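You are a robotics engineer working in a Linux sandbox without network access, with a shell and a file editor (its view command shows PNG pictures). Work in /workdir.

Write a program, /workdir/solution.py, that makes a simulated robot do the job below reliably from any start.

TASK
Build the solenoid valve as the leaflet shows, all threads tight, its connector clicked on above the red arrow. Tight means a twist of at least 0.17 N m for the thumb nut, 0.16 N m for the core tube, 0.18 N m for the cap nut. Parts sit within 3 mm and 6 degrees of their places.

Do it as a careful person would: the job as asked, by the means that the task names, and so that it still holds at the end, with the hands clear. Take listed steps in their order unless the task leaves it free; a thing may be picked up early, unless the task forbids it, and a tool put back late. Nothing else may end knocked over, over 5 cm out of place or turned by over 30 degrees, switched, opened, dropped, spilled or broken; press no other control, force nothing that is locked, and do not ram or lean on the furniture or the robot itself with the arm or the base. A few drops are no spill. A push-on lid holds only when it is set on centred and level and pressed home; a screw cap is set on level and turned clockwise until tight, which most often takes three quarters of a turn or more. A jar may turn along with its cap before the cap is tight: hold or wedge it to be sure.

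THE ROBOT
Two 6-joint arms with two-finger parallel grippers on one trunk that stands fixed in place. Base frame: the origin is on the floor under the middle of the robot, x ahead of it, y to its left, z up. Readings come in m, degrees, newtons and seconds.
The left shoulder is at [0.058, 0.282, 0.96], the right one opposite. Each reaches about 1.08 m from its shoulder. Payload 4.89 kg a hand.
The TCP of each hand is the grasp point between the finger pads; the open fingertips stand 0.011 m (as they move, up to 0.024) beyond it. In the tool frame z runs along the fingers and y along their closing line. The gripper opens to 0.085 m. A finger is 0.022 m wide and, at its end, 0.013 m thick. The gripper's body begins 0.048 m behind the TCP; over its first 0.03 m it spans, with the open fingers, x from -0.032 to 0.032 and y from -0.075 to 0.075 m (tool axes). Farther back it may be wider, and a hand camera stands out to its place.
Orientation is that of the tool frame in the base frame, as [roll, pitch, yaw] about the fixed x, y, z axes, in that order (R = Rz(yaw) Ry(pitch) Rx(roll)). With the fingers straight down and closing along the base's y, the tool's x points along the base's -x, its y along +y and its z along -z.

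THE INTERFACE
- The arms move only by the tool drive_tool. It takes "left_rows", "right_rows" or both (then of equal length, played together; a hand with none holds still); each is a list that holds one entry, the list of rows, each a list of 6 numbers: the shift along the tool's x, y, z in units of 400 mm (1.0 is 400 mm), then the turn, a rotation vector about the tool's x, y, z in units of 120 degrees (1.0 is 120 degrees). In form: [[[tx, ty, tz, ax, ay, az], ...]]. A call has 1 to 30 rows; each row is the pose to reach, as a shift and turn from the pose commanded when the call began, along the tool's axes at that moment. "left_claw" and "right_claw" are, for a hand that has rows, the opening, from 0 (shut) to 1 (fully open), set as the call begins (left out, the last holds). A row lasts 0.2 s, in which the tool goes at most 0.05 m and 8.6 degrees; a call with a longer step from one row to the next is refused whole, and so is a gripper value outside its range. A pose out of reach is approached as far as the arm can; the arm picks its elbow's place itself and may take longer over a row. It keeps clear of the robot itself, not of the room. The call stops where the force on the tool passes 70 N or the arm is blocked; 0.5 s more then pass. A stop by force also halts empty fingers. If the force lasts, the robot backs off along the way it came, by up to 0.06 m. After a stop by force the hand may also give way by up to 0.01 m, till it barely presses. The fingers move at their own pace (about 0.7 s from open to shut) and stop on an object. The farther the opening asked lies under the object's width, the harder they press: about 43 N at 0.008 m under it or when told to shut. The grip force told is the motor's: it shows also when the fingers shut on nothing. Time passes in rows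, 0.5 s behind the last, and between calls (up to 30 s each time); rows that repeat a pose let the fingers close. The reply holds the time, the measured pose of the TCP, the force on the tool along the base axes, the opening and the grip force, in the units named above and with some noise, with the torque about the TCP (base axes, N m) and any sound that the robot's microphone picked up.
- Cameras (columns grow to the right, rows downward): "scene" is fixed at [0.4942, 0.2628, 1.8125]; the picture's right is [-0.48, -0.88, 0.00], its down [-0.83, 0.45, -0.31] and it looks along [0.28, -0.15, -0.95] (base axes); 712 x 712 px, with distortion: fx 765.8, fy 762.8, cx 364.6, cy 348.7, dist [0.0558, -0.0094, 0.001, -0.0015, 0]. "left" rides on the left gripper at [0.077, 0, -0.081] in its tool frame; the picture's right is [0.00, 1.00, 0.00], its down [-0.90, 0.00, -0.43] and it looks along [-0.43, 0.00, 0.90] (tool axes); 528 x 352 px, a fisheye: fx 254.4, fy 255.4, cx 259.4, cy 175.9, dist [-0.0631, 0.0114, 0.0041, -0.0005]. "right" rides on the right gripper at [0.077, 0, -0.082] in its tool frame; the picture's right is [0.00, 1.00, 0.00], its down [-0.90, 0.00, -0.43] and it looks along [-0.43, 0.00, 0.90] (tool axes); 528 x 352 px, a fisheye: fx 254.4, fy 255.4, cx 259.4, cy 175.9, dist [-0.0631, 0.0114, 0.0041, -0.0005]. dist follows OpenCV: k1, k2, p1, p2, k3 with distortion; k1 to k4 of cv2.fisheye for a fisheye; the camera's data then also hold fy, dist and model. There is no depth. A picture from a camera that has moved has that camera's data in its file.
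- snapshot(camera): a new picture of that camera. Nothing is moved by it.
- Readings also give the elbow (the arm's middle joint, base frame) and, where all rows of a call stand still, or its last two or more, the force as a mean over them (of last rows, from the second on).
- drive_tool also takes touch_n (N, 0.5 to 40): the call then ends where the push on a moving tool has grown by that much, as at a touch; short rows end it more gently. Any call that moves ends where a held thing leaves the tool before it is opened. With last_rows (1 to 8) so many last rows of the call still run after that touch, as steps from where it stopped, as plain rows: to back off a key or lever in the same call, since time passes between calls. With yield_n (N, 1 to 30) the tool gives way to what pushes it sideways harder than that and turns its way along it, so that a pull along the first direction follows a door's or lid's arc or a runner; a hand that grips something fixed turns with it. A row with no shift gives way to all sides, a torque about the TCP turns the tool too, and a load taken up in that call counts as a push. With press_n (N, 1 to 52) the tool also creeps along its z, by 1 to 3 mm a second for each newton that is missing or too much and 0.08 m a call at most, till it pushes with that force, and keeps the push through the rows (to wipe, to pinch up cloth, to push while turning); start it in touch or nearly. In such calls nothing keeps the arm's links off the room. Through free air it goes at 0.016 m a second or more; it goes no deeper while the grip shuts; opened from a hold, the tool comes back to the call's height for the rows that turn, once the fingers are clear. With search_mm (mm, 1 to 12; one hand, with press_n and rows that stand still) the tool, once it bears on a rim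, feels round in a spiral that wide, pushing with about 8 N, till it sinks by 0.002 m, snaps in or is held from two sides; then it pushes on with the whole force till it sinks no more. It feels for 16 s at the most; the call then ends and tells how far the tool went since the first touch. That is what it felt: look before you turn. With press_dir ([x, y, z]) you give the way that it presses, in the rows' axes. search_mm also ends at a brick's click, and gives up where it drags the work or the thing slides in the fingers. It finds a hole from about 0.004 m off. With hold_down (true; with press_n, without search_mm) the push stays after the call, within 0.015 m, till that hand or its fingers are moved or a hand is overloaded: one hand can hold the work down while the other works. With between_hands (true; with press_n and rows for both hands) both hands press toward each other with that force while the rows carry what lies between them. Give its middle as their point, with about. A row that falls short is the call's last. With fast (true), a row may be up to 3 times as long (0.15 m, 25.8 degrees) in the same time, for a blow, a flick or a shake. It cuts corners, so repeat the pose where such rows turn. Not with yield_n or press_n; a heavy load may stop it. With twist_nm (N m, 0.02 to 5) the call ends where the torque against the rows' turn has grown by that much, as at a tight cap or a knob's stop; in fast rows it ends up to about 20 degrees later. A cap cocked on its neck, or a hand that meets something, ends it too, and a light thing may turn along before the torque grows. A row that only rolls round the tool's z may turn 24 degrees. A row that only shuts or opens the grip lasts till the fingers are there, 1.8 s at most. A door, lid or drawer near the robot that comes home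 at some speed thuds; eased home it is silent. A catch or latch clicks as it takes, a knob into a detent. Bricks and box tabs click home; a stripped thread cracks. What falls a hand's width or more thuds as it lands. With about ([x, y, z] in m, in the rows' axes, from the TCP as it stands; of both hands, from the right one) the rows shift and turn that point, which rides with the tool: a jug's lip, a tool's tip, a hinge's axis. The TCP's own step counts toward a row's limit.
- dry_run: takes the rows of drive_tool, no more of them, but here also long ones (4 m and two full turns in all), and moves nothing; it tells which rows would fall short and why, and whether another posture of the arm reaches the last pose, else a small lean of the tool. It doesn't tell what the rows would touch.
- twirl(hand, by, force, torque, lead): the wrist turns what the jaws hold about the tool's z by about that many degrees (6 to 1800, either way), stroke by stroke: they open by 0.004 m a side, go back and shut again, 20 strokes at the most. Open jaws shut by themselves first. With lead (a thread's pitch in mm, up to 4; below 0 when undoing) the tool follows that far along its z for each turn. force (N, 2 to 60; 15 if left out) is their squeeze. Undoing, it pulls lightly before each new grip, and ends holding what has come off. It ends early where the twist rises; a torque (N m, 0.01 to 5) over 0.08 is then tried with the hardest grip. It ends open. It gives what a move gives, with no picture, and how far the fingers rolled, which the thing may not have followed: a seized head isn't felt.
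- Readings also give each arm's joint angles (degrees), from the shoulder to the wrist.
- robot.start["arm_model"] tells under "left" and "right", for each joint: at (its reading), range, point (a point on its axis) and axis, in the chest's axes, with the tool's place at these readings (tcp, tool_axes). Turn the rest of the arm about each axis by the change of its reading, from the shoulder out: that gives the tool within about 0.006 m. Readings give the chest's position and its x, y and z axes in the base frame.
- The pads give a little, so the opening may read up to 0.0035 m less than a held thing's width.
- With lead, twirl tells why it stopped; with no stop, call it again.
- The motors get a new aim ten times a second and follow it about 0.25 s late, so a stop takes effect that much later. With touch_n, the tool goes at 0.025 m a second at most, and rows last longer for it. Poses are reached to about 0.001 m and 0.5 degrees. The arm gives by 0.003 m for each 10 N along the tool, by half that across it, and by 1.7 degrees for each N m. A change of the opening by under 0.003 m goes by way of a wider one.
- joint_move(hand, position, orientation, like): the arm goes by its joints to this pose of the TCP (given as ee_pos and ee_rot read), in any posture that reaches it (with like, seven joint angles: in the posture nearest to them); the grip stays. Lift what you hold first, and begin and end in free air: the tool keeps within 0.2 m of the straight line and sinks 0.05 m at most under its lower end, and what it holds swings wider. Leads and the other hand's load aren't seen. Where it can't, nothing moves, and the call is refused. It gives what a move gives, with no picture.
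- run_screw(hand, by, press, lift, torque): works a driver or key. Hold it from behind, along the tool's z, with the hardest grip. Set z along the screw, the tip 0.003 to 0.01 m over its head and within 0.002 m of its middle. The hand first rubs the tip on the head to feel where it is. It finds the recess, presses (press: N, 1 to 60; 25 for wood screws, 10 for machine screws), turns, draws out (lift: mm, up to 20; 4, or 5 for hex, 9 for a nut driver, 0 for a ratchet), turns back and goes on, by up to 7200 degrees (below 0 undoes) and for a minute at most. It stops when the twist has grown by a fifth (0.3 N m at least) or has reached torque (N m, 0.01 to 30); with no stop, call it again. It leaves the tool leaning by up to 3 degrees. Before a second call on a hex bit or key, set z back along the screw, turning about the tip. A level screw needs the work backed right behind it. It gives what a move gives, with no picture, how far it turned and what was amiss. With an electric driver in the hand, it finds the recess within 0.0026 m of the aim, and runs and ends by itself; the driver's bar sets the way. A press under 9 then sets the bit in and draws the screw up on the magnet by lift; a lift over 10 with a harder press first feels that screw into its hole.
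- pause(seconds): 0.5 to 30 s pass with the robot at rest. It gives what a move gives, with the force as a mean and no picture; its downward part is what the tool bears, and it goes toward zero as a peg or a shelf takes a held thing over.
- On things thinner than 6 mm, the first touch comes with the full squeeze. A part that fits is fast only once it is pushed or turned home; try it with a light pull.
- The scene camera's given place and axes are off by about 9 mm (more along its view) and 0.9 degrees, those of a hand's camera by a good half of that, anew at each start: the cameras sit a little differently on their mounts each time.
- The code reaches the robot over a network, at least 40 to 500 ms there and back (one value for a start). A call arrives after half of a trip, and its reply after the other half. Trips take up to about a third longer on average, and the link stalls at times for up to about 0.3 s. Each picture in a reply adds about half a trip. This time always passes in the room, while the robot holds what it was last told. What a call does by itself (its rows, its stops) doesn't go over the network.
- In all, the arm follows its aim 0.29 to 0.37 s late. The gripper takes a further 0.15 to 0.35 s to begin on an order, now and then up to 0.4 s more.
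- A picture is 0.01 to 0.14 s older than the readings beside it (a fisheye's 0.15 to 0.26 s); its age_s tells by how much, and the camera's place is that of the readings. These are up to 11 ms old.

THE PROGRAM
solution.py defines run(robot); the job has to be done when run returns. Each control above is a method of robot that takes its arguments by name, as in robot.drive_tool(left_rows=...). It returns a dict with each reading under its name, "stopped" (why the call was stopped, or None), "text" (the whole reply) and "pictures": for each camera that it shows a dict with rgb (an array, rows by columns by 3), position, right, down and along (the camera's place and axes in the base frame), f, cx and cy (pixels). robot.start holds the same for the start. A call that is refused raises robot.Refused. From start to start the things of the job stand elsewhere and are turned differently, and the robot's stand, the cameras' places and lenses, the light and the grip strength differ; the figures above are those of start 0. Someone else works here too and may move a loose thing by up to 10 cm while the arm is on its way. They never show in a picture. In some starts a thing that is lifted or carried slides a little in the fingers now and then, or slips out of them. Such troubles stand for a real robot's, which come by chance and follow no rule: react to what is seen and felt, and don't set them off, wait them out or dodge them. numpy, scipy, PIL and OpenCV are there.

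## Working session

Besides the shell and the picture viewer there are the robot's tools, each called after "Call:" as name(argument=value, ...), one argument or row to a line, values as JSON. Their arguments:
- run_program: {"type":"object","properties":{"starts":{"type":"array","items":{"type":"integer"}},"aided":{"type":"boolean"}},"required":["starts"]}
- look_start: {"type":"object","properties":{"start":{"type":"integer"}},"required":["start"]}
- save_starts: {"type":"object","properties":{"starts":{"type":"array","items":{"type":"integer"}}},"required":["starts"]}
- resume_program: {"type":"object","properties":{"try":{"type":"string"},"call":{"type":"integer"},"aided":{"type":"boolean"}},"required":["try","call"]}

Start 0 reads:
t: 0.0
left_ee_pos: [0.5935, 0.2772, 1.0136]
left_ee_rot: [180.0, 0.0, -180.0]
left_contact_force: [0.1, -0.5, 0.6]
left_wrist_torque: [0.01, 0.0, -0.02]
left_finger_gap: 0.0854
left_finger_force: 0.0
left_joint angles: [0.9, 8.6, 0.0, 99.9, 108.6, 90.0, 1.0]
left_elbow: [0.1257, 0.4153, 1.3799]
right_ee_pos: [0.5432, -0.1376, 1.0971]
right_ee_rot: [179.9, 0.1, 180.0]
right_contact_force: [0.6, 0.7, 0.0]
right_wrist_torque: [0.01, 0.03, -0.02]
right_finger_gap: 0.0853
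right_finger_force: 0.1
right_joint angles: [16.4, 7.2, 0.0, 89.0, 96.3, 89.9, 16.4]
right_elbow: [0.1097, -0.3977, 1.3805]
chest position: [-0.0, -0.0001, 0.9601]
chest axes: [[1.0, 0.0, 0.0], [0.0, 1.0, 0.0], [0.0, 0.0, 1.0]]
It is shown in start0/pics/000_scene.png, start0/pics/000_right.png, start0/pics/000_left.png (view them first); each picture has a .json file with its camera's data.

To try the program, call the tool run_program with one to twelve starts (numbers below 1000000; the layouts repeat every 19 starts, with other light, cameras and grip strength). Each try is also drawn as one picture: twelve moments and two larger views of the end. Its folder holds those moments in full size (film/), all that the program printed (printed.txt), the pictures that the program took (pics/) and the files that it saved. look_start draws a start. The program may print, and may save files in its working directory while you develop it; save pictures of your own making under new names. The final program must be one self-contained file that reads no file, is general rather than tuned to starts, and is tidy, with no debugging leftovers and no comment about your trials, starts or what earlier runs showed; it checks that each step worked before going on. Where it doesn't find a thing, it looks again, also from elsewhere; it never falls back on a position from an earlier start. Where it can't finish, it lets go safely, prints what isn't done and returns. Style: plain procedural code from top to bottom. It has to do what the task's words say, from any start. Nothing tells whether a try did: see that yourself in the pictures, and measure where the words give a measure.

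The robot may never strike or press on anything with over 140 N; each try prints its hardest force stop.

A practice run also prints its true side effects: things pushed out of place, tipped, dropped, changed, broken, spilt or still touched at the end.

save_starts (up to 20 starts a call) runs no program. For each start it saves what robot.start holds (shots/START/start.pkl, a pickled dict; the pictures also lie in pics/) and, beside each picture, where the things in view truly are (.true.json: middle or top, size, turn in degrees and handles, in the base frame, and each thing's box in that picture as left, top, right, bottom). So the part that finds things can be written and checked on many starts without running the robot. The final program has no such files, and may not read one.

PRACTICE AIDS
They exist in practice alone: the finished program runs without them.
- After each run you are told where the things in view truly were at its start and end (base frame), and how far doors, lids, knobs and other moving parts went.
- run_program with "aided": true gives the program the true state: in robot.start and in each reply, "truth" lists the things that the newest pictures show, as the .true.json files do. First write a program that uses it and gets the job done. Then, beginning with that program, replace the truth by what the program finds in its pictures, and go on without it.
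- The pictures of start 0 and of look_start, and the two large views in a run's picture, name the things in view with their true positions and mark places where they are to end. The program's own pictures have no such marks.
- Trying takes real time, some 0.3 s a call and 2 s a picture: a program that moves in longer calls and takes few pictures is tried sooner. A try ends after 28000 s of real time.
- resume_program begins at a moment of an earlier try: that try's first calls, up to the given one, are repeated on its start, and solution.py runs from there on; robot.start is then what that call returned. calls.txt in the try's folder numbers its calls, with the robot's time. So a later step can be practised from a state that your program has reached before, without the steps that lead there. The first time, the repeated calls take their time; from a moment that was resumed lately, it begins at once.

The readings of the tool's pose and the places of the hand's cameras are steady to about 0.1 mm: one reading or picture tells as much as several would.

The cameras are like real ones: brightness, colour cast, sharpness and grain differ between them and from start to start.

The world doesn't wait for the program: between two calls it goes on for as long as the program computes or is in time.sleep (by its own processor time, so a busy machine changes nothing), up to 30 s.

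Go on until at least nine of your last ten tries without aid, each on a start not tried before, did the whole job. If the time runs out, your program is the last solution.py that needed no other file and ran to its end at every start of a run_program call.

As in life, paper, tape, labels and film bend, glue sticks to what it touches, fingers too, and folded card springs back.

```bash
cd /workdir; ls -laR . | head -50; cat start0/pics/*.json; nproc; free -g; python3 -c "import cv2, scipy, numpy; print(cv2.__version__, scipy.__version__, numpy.__version__)"
```

```text
.:
total 16
drwxr-xr-x  4 agent agent 4096 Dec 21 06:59 .
drwxr-xr-x 22 root  root  4096 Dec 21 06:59 ..
drwxr-xr-x  2 agent agent 4096 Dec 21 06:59 pics
drwxr-xr-x  3 agent agent 4096 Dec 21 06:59 start0

./pics:
total 8
drwxr-xr-x 2 agent agent 4096 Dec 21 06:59 .
drwxr-xr-x 4 agent agent 4096 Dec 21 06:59 ..

./start0:
total 12
drwxr-xr-x 3 agent agent 4096 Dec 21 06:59 .
drwxr-xr-x 4 agent agent 4096 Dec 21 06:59 ..
drwxr-xr-x 2 agent agent 4096 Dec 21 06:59 pics

./start0/pics:
total 1112
drwxr-xr-x 2 agent agent   4096 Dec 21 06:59 .
drwxr-xr-x 3 agent agent   4096 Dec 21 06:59 ..
-rw-r--r-- 1 agent agent    273 Jan  1  1970 000_left.json
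-rw-r--r-- 1 agent agent 241942 Jan  1  1970 000_left.png
-rw-r--r-- 1 agent agent    274 Jan  1  1970 000_right.json
-rw-r--r-- 1 agent agent 242013 Jan  1  1970 000_right.png
-rw-r--r-- 1 agent agent    277 Jan  1  1970 000_scene.json
-rw-r--r-- 1 agent agent 624553 Jan  1  1970 000_scene.png
{"position": [0.5161, 0.2767, 1.095], "right": [-0.0005, 1.0, -0.0005], "down": [0.9022, 0.0008, 0.4313], "along": [0.4313, -0.0003, -0.9022], "f": 254.4, "cx": 259.4, "cy": 175.9, "fy": 255.4, "dist": [-0.0631, 0.0114, 0.0041, -0.0005], "model": "fisheye", "age_s": 0.221}{"position": [0.4661, -0.1374, 1.1793], "right": [-0.0003, 1.0, 0.0009], "down": [0.9019, -0.0001, 0.4318], "along": [0.4318, 0.0009, -0.9019], "f": 254.4, "cx": 259.4, "cy": 175.9, "fy": 255.4, "dist": [-0.0631, 0.0114, 0.0041, -0.0005], "model": "fisheye", "age_s": 0.212}{"position": [0.4942, 0.2628, 1.8125], "right": [-0.4789, -0.8778, 0.0], "down": [-0.8334, 0.4547, -0.3143], "along": [0.2759, -0.1505, -0.9493], "f": 765.8, "cx": 364.6, "cy": 348.7, "fy": 762.8, "dist": [0.0558, -0.0094, 0.001, -0.0015, 0], "model": "radial", "age_s": 0.032}2
               total        used        free      shared  buff/cache   available
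Mem:               3           0           3           0           0           3
Swap:              0           0           0
4.12.0 1.16.1 2.3.5
```

View /workdir/start0/pics/000_scene.png

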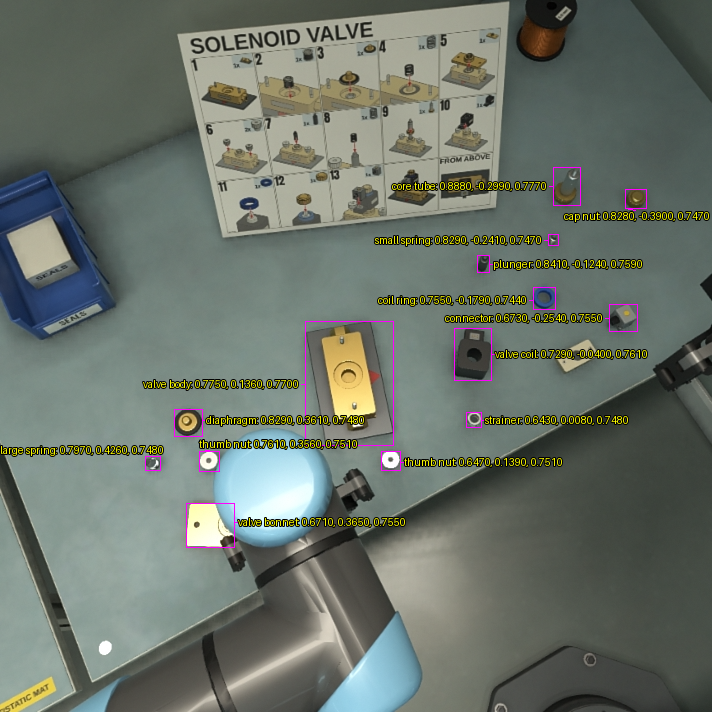

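View /workdir/start0/pics/000_right.png

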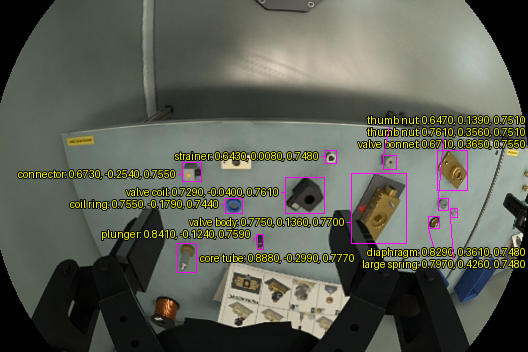

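View /workdir/start0/pics/000_left.png

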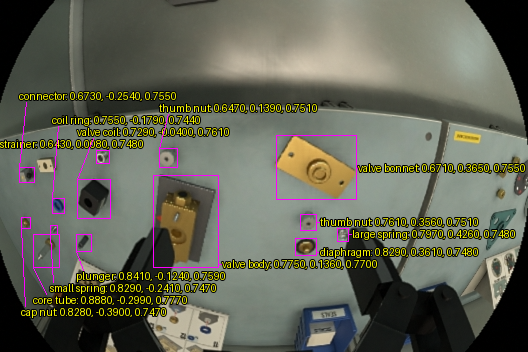

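Call:
save_starts(
  starts=[0,1,2,3,4,5,6,7,8,9,10,11,12,13,14,15,16,17,18],
)

```text
shots/0: start.pkl, pics/000_scene.true.json, pics/000_right.true.json, pics/000_left.true.json
shots/1: start.pkl, pics/000_scene.true.json, pics/000_right.true.json, pics/000_left.true.json
shots/2: start.pkl, pics/000_scene.true.json, pics/000_right.true.json, pics/000_left.true.json
shots/3: start.pkl, pics/000_scene.true.json, pics/000_right.true.json, pics/000_left.true.json
shots/4: start.pkl, pics/000_scene.true.json, pics/000_right.true.json, pics/000_left.true.json
shots/5: start.pkl, pics/000_scene.true.json, pics/000_right.true.json, pics/000_left.true.json
shots/6: start.pkl, pics/000_scene.true.json, pics/000_right.true.json, pics/000_left.true.json
shots/7: start.pkl, pics/000_scene.true.json, pics/000_right.true.json, pics/000_left.true.json
shots/8: start.pkl, pics/000_scene.true.json, pics/000_right.true.json, pics/000_left.true.json
shots/9: start.pkl, pics/000_scene.true.json, pics/000_right.true.json, pics/000_left.true.json
shots/10: start.pkl, pics/000_scene.true.json, pics/000_right.true.json, pics/000_left.true.json
shots/11: start.pkl, pics/000_scene.true.json, pics/000_right.true.json, pics/000_left.true.json
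shots/12: start.pkl, pics/000_scene.true.json, pics/000_right.true.json, pics/000_left.true.json
shots/13: start.pkl, pics/000_scene.true.json, pics/000_right.true.json, pics/000_left.true.json
shots/14: start.pkl, pics/000_scene.true.json, pics/000_right.true.json, pics/000_left.true.json
shots/15: start.pkl, pics/000_scene.true.json, pics/000_right.true.json, pics/000_left.true.json
shots/16: start.pkl, pics/000_scene.true.json, pics/000_right.true.json, pics/000_left.true.json
shots/17: start.pkl, pics/000_scene.true.json, pics/000_right.true.json, pics/000_left.true.json
shots/18: start.pkl, pics/000_scene.true.json, pics/000_right.true.json, pics/000_left.true.json
```

```bash
cd /workdir; ls -la shots/0 shots/0/pics; cat shots/0/pics/000_scene.true.json; echo; python3 -c "
import pickle
s=pickle.load(open('shots/0/start.pkl','rb'))
for k,v in s.items():
    if k=='pictures':
        for c,p in v.items():
            print(c,{kk:(vv if kk!='rgb' else vv.shape) for kk,vv in p.items()})
    else: print(k,':',v)
"
```

```text
shots/0:
total 2592
drwxr-xr-x  3 agent agent    4096 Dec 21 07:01 .
drwxr-xr-x 21 agent agent    4096 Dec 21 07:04 ..
drwxr-xr-x  2 agent agent    4096 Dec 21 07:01 pics
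-rw-r--r--  1 agent agent 2640932 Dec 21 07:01 start.pkl

shots/0/pics:
total 1092
drwxr-xr-x 2 agent agent   4096 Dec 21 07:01 .
drwxr-xr-x 3 agent agent   4096 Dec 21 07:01 ..
-rw-r--r-- 1 agent agent    273 Jan  1  1970 000_left.json
-rw-r--r-- 1 agent agent 228323 Jan  1  1970 000_left.png
-rw-r--r-- 1 agent agent   2388 Jan  1  1970 000_left.true.json
-rw-r--r-- 1 agent agent    274 Jan  1  1970 000_right.json
-rw-r--r-- 1 agent agent 229283 Jan  1  1970 000_right.png
-rw-r--r-- 1 agent agent   2344 Jan  1  1970 000_right.true.json
-rw-r--r-- 1 agent agent    277 Jan  1  1970 000_scene.json
-rw-r--r-- 1 agent agent 625354 Jan  1  1970 000_scene.png
-rw-r--r-- 1 agent agent   2402 Jan  1  1970 000_scene.true.json
{"time_s": 0.0, "things": [{"name": "valve body", "centre": [0.775, 0.136, 0.77], "size": [0.17, 0.096, 0.06], "yaw": -17.0, "tilt": 0, "foot_top_z": [0.74, 0.8], "box": [305, 321, 393, 445]}, {"name": "strainer", "centre": [0.643, 0.008, 0.748], "size": [0.018, 0.018, 0.017], "yaw": -50.0, "tilt": 0, "foot_top_z": [0.74, 0.757], "box": [466, 412, 481, 427]}, {"name": "diaphragm", "centre": [0.829, 0.361, 0.748], "size": [0.038, 0.038, 0.017], "yaw": -73.0, "tilt": 0, "foot_top_z": [0.74, 0.757], "box": [174, 409, 202, 436]}, {"name": "large spring", "centre": [0.797, 0.426, 0.748], "size": [0.017, 0.017, 0.017], "yaw": -179.0, "tilt": 0, "foot_top_z": [0.74, 0.757], "box": [145, 456, 160, 470]}, {"name": "valve bonnet", "centre": [0.671, 0.365, 0.755], "size": [0.12, 0.056, 0.03], "yaw": 61.0, "tilt": 0, "foot_top_z": [0.74, 0.77], "box": [186, 503, 234, 547]}, {"name": "plunger", "centre": [0.841, -0.124, 0.759], "size": [0.014, 0.014, 0.039], "yaw": -3.0, "tilt": 0, "foot_top_z": [0.74, 0.779], "box": [477, 255, 489, 272]}, {"name": "small spring", "centre":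 [0.829, -0.241, 0.747], "size": [0.012, 0.012, 0.015], "yaw": 36.0, "tilt": 0, "foot_top_z": [0.74, 0.755], "box": [548, 234, 558, 245]}, {"name": "valve coil", "centre": [0.729, -0.04, 0.761], "size": [0.044, 0.071, 0.042], "yaw": 53.0, "tilt": 0, "foot_top_z": [0.74, 0.782], "box": [454, 328, 491, 380]}, {"name": "coil ring", "centre": [0.755, -0.179, 0.744], "size": [0.032, 0.032, 0.009], "yaw": 22.0, "tilt": 0, "foot_top_z": [0.74, 0.749], "box": [533, 287, 555, 309]}, {"name": "thumb nut", "centre": [0.761, 0.356, 0.751], "size": [0.025, 0.025, 0.022], "yaw": 53.0, "tilt": 0, "foot_top_z": [0.74, 0.762], "box": [199, 451, 219, 471]}, {"name": "thumb nut", "centre": [0.647, 0.139, 0.751], "size": [0.025, 0.025, 0.022], "yaw": -143.0, "tilt": 0, "foot_top_z": [0.74, 0.762], "box": [381, 451, 400, 470]}, {"name": "core tube", "centre": [0.888, -0.299, 0.777], "size": [0.034, 0.034, 0.074], "yaw": 84.0, "tilt": 0, "foot_top_z": [0.74, 0.814], "box": [553, 167, 580, 205]}, {"name": "cap nut", "centre": [0.828, -0.39, 0.747], "size": [0.028, 0.028, 0.015], "yaw": 43.0, "tilt": 0, "foot_top_z": [0.74, 0.755], "box": [625, 189, 646, 208]}, {"name": "connector", "centre": [0.673, -0.254, 0.755], "size": [0.026, 0.033, 0.03], "yaw": 178.0, "tilt": 0, "foot_top_z": [0.74, 0.77], "box": [609, 304, 637, 331]}]}
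stopped : None
text : t: 0.0
left_ee_pos: [0.5935, 0.2772, 1.0136]
left_ee_rot: [180.0, 0.0, -180.0]
left_contact_force: [0.1, -0.5, 0.6]
left_wrist_torque: [0.01, 0.0, -0.02]
left_finger_gap: 0.0854
left_finger_force: 0.0
left_joint angles: [0.9, 8.6, 0.0, 99.9, 108.6, 90.0, 1.0]
left_elbow: [0.1257, 0.4153, 1.3799]
right_ee_pos: [0.5432, -0.1376, 1.0971]
right_ee_rot: [179.9, 0.1, 180.0]
right_contact_force: [0.6, 0.7, 0.0]
right_wrist_torque: [0.01, 0.03, -0.02]
right_finger_gap: 0.0853
right_finger_force: 0.1
right_joint angles: [16.4, 7.2, 0.0, 89.0, 96.3, 89.9, 16.4]
right_elbow: [0.1097, -0.3977, 1.3805]
chest position: [-0.0, -0.0001, 0.9601]
chest axes: [[1.0, 0.0, 0.0], [0.0, 1.0, 0.0], [0.0, 0.0, 1.0]]
t : 0.0
left_ee_pos : [0.5935, 0.2772, 1.0136]
left_ee_rot : [180.0, 0.0, -180.0]
left_contact_force : [0.1, -0.5, 0.6]
left_wrist_torque : [0.01, 0.0, -0.02]
left_finger_gap : 0.0854
left_finger_force : 0.0
left_joint angles : [0.9, 8.6, 0.0, 99.9, 108.6, 90.0, 1.0]
left_elbow : [0.1257, 0.4153, 1.3799]
right_ee_pos : [0.5432, -0.1376, 1.0971]
right_ee_rot : [179.9, 0.1, 180.0]
right_contact_force : [0.6, 0.7, 0.0]
right_wrist_torque : [0.01, 0.03, -0.02]
right_finger_gap : 0.0853
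right_finger_force : 0.1
right_joint angles : [16.4, 7.2, 0.0, 89.0, 96.3, 89.9, 16.4]
right_elbow : [0.1097, -0.3977, 1.3805]
chest position : [-0.0, -0.0001, 0.9601]
chest axes : [[1.0, 0.0, 0.0], [0.0, 1.0, 0.0], [0.0, 0.0, 1.0]]
scene {'position': array([0.4942, 0.2628, 1.8125]), 'right': array([-0.4789, -0.8778,  0.    ]), 'down': array([-0.8334,  0.4547, -0.3143]), 'along': array([ 0.2759, -0.1505, -0.9493]), 'f': 765.8, 'cx': 364.6, 'cy': 348.7, 'fy': 762.8, 'dist': array([ 0.0558, -0.0094,  0.001 , -0.0015,  0.    ]), 'model': 'radial', 'age_s': 0.032, 'rgb': (712, 712, 3)}
right {'position': array([ 0.4661, -0.1374,  1.1793]), 'right': array([-3.e-04,  1.e+00,  9.e-04]), 'down': array([ 9.019e-01, -1.000e-04,  4.318e-01]), 'along': array([ 4.318e-01,  9.000e-04, -9.019e-01]), 'f': 254.4, 'cx': 259.4, 'cy': 175.9, 'fy': 255.4, 'dist': array([-0.0631,  0.0114,  0.0041, -0.0005]), 'model': 'fisheye', 'age_s': 0.212, 'rgb': (352, 528, 3)}
left {'position': array([0.5161, 0.2767, 1.095 ]), 'right': array([-5.e-04,  1.e+00, -5.e-04]), 'down': array([9.022e-01, 8.000e-04, 4.313e-01]), 'along': array([ 4.313e-01, -3.000e-04, -9.022e-01]), 'f': 254.4, 'cx': 259.4, 'cy': 175.9, 'fy': 255.4, 'dist': array([-0.0631,  0.0114,  0.0041, -0.0005]), 'model': 'fisheye', 'age_s': 0.221, 'rgb': (352, 528, 3)}
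arm_model : {'left': {'at': [0.94, 8.64, 0.0, 99.91, 108.56, 89.98, 0.96], 'range': [[-170.0, 170.0], [-95.0, 112.0], [0.0, 0.0], [2.0, 164.0], [-66.0, 273.0], [-170.0, 170.0], [-175.0, 175.0]], 'point': [[0.06, 0.42, 0.0], [0.0577, 0.282, 0.0], [0.0577, 0.282, 0.0], [0.1238, 0.4119, 0.4202], [0.4953, 0.4058, 0.2955], [0.4932, 0.2789, 0.2955], [0.5933, 0.2772, 0.1955]], 'axis': [[0.0, 0.0, -1.0], [0.0164, 0.9999, 0.0], [0.0, 0.0, 0.0], [0.0164, 0.9999, 0.0], [-0.0164, -0.9999, 0.0], [0.9999, -0.0164, 0.0002], [-0.0002, 0.0003, 1.0]], 'slides': [False, False, False, False, False, False, False], 'tcp': [0.5933, 0.2771, 0.0534], 'tool_axes': [[-1.0, -0.0002, -0.0002], [-0.0002, 1.0, -0.0003], [0.0002, -0.0003, -1.0]]}, 'right': {'at': [16.42, 7.21, 0.0, 89.0, 96.28, 89.95, 16.45], 'range': [[-170.0, 170.0], [-95.0, 112.0], [0.0, 0.0], [2.0, 164.0], [-66.0, 273.0], [-170.0, 170.0], [-175.0, 175.0]], 'point': [[0.06, -0.42, 0.0], [0.021, -0.2876, 0.0], [0.021, -0.2876, 0.0], [0.1092, -0.3982, 0.4216], [0.483, -0.288, 0.3792], [0.4471, -0.1662, 0.3792], [0.5431, -0.1378, 0.2793]], 'axis': [[0.0, 0.0, 1.0], [-0.2827, 0.9592, 0.0], [0.0, 0.0, 0.0], [-0.2827, 0.9592, 0.0], [0.2827, -0.9592, 0.0], [-0.9592, -0.2827, -0.0012], [0.0009, 0.0013, -1.0]], 'slides': [False, False, False, False, False, False, False], 'tcp': [0.5432, -0.1376, 0.1373], 'tool_axes': [[-1.0, 0.0005, -0.0009], [0.0005, 1.0, 0.0013], [0.0009, 0.0013, -1.0]]}}
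```

```bash
cd /workdir; mkdir -p tmp; python3 -c "
import cv2, numpy as np, json
ims=[cv2.resize(cv2.imread(f'shots/{i}/pics/000_scene.png'),(475,475),interpolation=cv2.INTER_AREA) for i in range(19)]
ims.append(np.zeros_like(ims[0]))
for k in range(2):
    sub=ims[k*12:k*12+12]
    while len(sub)<12: sub.append(np.zeros_like(ims[0]))
    cv2.imwrite(f'tmp/m{k}.png',np.vstack([np.hstack(sub[r*4:r*4+4]) for r in range(3)]))
im=cv2.imread('shots/0/pics/000_scene.png')
cv2.imwrite('tmp/leaf.png',cv2.resize(im[0:240,170:520],None,fx=4,fy=4,interpolation=cv2.INTER_CUBIC))
for i in range(19):
    t=json.load(open(f'shots/{i}/pics/000_scene.true.json'))['things']
    c=json.load(open(f'shots/{i}/pics/000_scene.json'))
    print(i,c['position'],len(t))
    for x in t: print('   ',x['name'],x['centre'],x['size'],x['yaw'],x['tilt'],x['foot_top_z']) if i<4 else None
"
```

```text
0 [0.4942, 0.2628, 1.8125] 14
    valve body [0.775, 0.136, 0.77] [0.17, 0.096, 0.06] -17.0 0 [0.74, 0.8]
    strainer [0.643, 0.008, 0.748] [0.018, 0.018, 0.017] -50.0 0 [0.74, 0.757]
    diaphragm [0.829, 0.361, 0.748] [0.038, 0.038, 0.017] -73.0 0 [0.74, 0.757]
    large spring [0.797, 0.426, 0.748] [0.017, 0.017, 0.017] -179.0 0 [0.74, 0.757]
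    valve bonnet [0.671, 0.365, 0.755] [0.12, 0.056, 0.03] 61.0 0 [0.74, 0.77]
    plunger [0.841, -0.124, 0.759] [0.014, 0.014, 0.039] -3.0 0 [0.74, 0.779]
    small spring [0.829, -0.241, 0.747] [0.012, 0.012, 0.015] 36.0 0 [0.74, 0.755]
    valve coil [0.729, -0.04, 0.761] [0.044, 0.071, 0.042] 53.0 0 [0.74, 0.782]
    coil ring [0.755, -0.179, 0.744] [0.032, 0.032, 0.009] 22.0 0 [0.74, 0.749]
    thumb nut [0.761, 0.356, 0.751] [0.025, 0.025, 0.022] 53.0 0 [0.74, 0.762]
    thumb nut [0.647, 0.139, 0.751] [0.025, 0.025, 0.022] -143.0 0 [0.74, 0.762]
    core tube [0.888, -0.299, 0.777] [0.034, 0.034, 0.074] 84.0 0 [0.74, 0.814]
    cap nut [0.828, -0.39, 0.747] [0.028, 0.028, 0.015] 43.0 0 [0.74, 0.755]
    connector [0.673, -0.254, 0.755] [0.026, 0.033, 0.03] 178.0 0 [0.74, 0.77]
1 [0.5141, -0.1758, 1.8474] 14
    valve body [0.825, 0.127, 0.77] [0.17, 0.096, 0.06] -159.0 0 [0.74, 0.8]
    strainer [0.87, 0.237, 0.748] [0.018, 0.018, 0.017] -88.0 0 [0.74, 0.757]
    diaphragm [0.841, 0.305, 0.748] [0.038, 0.038, 0.017] 101.0 0 [0.74, 0.757]
    large spring [0.761, 0.287, 0.748] [0.017, 0.017, 0.017] -103.0 0 [0.74, 0.757]
    valve bonnet [0.826, 0.466, 0.755] [0.12, 0.056, 0.03] 20.0 0 [0.74, 0.77]
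    plunger [0.642, 0.194, 0.759] [0.014, 0.014, 0.039] -19.0 0 [0.74, 0.779]
    small spring [0.801, -0.159, 0.747] [0.012, 0.012, 0.015] 91.0 0 [0.74, 0.755]
    valve coil [0.652, -0.016, 0.761] [0.044, 0.071, 0.042] -141.0 0 [0.74, 0.782]
    coil ring [0.848, -0.287, 0.744] [0.032, 0.032, 0.009] -96.0 0 [0.74, 0.749]
    thumb nut [0.7, 0.392, 0.751] [0.025, 0.025, 0.022] -27.0 0 [0.74, 0.762]
    thumb nut [0.793, -0.116, 0.751] [0.025, 0.025, 0.022] -27.0 0 [0.74, 0.762]
    core tube [0.731, -0.101, 0.777] [0.034, 0.034, 0.074] -75.0 0 [0.74, 0.814]
    cap nut [0.719, -0.409, 0.747] [0.028, 0.028, 0.015] 93.0 0 [0.74, 0.755]
    connector [0.666, -0.222, 0.755] [0.026, 0.033, 0.03] 19.0 0 [0.74, 0.77]
2 [0.2579, 0.6506, 1.0617] 14
    valve body [0.766, -0.104, 0.77] [0.17, 0.096, 0.06] -94.0 0 [0.74, 0.8]
    strainer [0.636, 0.163, 0.748] [0.018, 0.018, 0.017] -155.0 0 [0.74, 0.757]
    diaphragm [0.888, -0.087, 0.748] [0.038, 0.038, 0.017] 88.0 0 [0.74, 0.757]
    large spring [0.672, -0.162, 0.748] [0.017, 0.017, 0.017] -35.0 0 [0.74, 0.757]
    valve bonnet [0.75, 0.079, 0.755] [0.12, 0.056, 0.03] 86.0 0 [0.74, 0.77]
    plunger [1.052, -0.388, 0.759] [0.014, 0.014, 0.039] -118.0 0 [0.74, 0.779]
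    small spring [0.67, 0.039, 0.747] [0.012, 0.012, 0.015] 169.0 0 [0.74, 0.755]
    valve coil [0.733, -0.269, 0.761] [0.044, 0.071, 0.042] -76.0 0 [0.74, 0.782]
    coil ring [0.819, -0.326, 0.744] [0.032, 0.032, 0.009] -141.0 0 [0.74, 0.749]
    thumb nut [0.817, 0.257, 0.751] [0.025, 0.025, 0.022] -74.0 0 [0.74, 0.762]
    thumb nut [0.66, -0.076, 0.751] [0.025, 0.025, 0.022] 164.0 0 [0.74, 0.762]
    core tube [0.677, -0.342, 0.777] [0.034, 0.034, 0.074] -54.0 0 [0.74, 0.814]
    cap nut [0.629, -0.194, 0.747] [0.028, 0.028, 0.015] 88.0 0 [0.74, 0.755]
    connector [0.769, -0.432, 0.755] [0.026, 0.033, 0.03] -122.0 0 [0.74, 0.77]
3 [0.4993, 0.1237, 1.8727] 14
    valve body [0.8, 0.173, 0.77] [0.17, 0.096, 0.06] 91.0 0 [0.74, 0.8]
    strainer [0.719, 0.278, 0.748] [0.018, 0.018, 0.017] -83.0 0 [0.74, 0.757]
    diaphragm [0.946, 0.248, 0.748] [0.038, 0.038, 0.017] 175.0 0 [0.74, 0.757]
    large spring [0.85, 0.297, 0.748] [0.017, 0.017, 0.017] 121.0 0 [0.74, 0.757]
    valve bonnet [0.919, 0.428, 0.755] [0.12, 0.056, 0.03] 40.0 0 [0.74, 0.77]
    plunger [0.904, -0.055, 0.759] [0.014, 0.014, 0.039] -23.0 0 [0.74, 0.779]
    small spring [0.826, -0.161, 0.747] [0.012, 0.012, 0.015] -117.0 0 [0.74, 0.755]
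    valve coil [0.901, -0.204, 0.761] [0.044, 0.071, 0.042] -154.0 0 [0.74, 0.782]
    coil ring [0.75, -0.313, 0.744] [0.032, 0.032, 0.009] -136.0 0 [0.74, 0.749]
    thumb nut [0.708, 0.122, 0.751] [0.025, 0.025, 0.022] 145.0 0 [0.74, 0.762]
    thumb nut [0.692, 0.322, 0.751] [0.025, 0.025, 0.022] 167.0 0 [0.74, 0.762]
    core tube [0.793, -0.048, 0.777] [0.034, 0.034, 0.074] -95.0 0 [0.74, 0.814]
    cap nut [1.037, -0.392, 0.747] [0.028, 0.028, 0.015] 56.0 0 [0.74, 0.755]
    connector [0.804, -0.218, 0.755] [0.026, 0.033, 0.03] 163.0 0 [0.74, 0.77]
4 [0.5577, 0.1696, 1.7976] 14
5 [0.4947, 0.0518, 1.8327] 14
6 [0.024, 0.4883, 1.2306] 14
7 [0.5566, -0.1998, 1.7743] 14
8 [0.6048, -0.2699, 1.8234] 14
9 [0.56, -0.3816, 1.7358] 14
10 [0.5843, 0.2372, 1.7516] 14
11 [0.5069, -0.0234, 1.7333] 14
12 [0.4186, 0.8373, 1.94] 14
13 [0.5434, -0.0511, 1.8147] 14
14 [0.4064, -0.254, 1.797] 14
15 [0.6851, 0.5461, 1.6236] 14
16 [0.5653, -0.3628, 1.8175] 14
17 [0.5146, 0.2223, 1.7733] 14
18 [0.2505, 0.7416, 1.0924] 14
```

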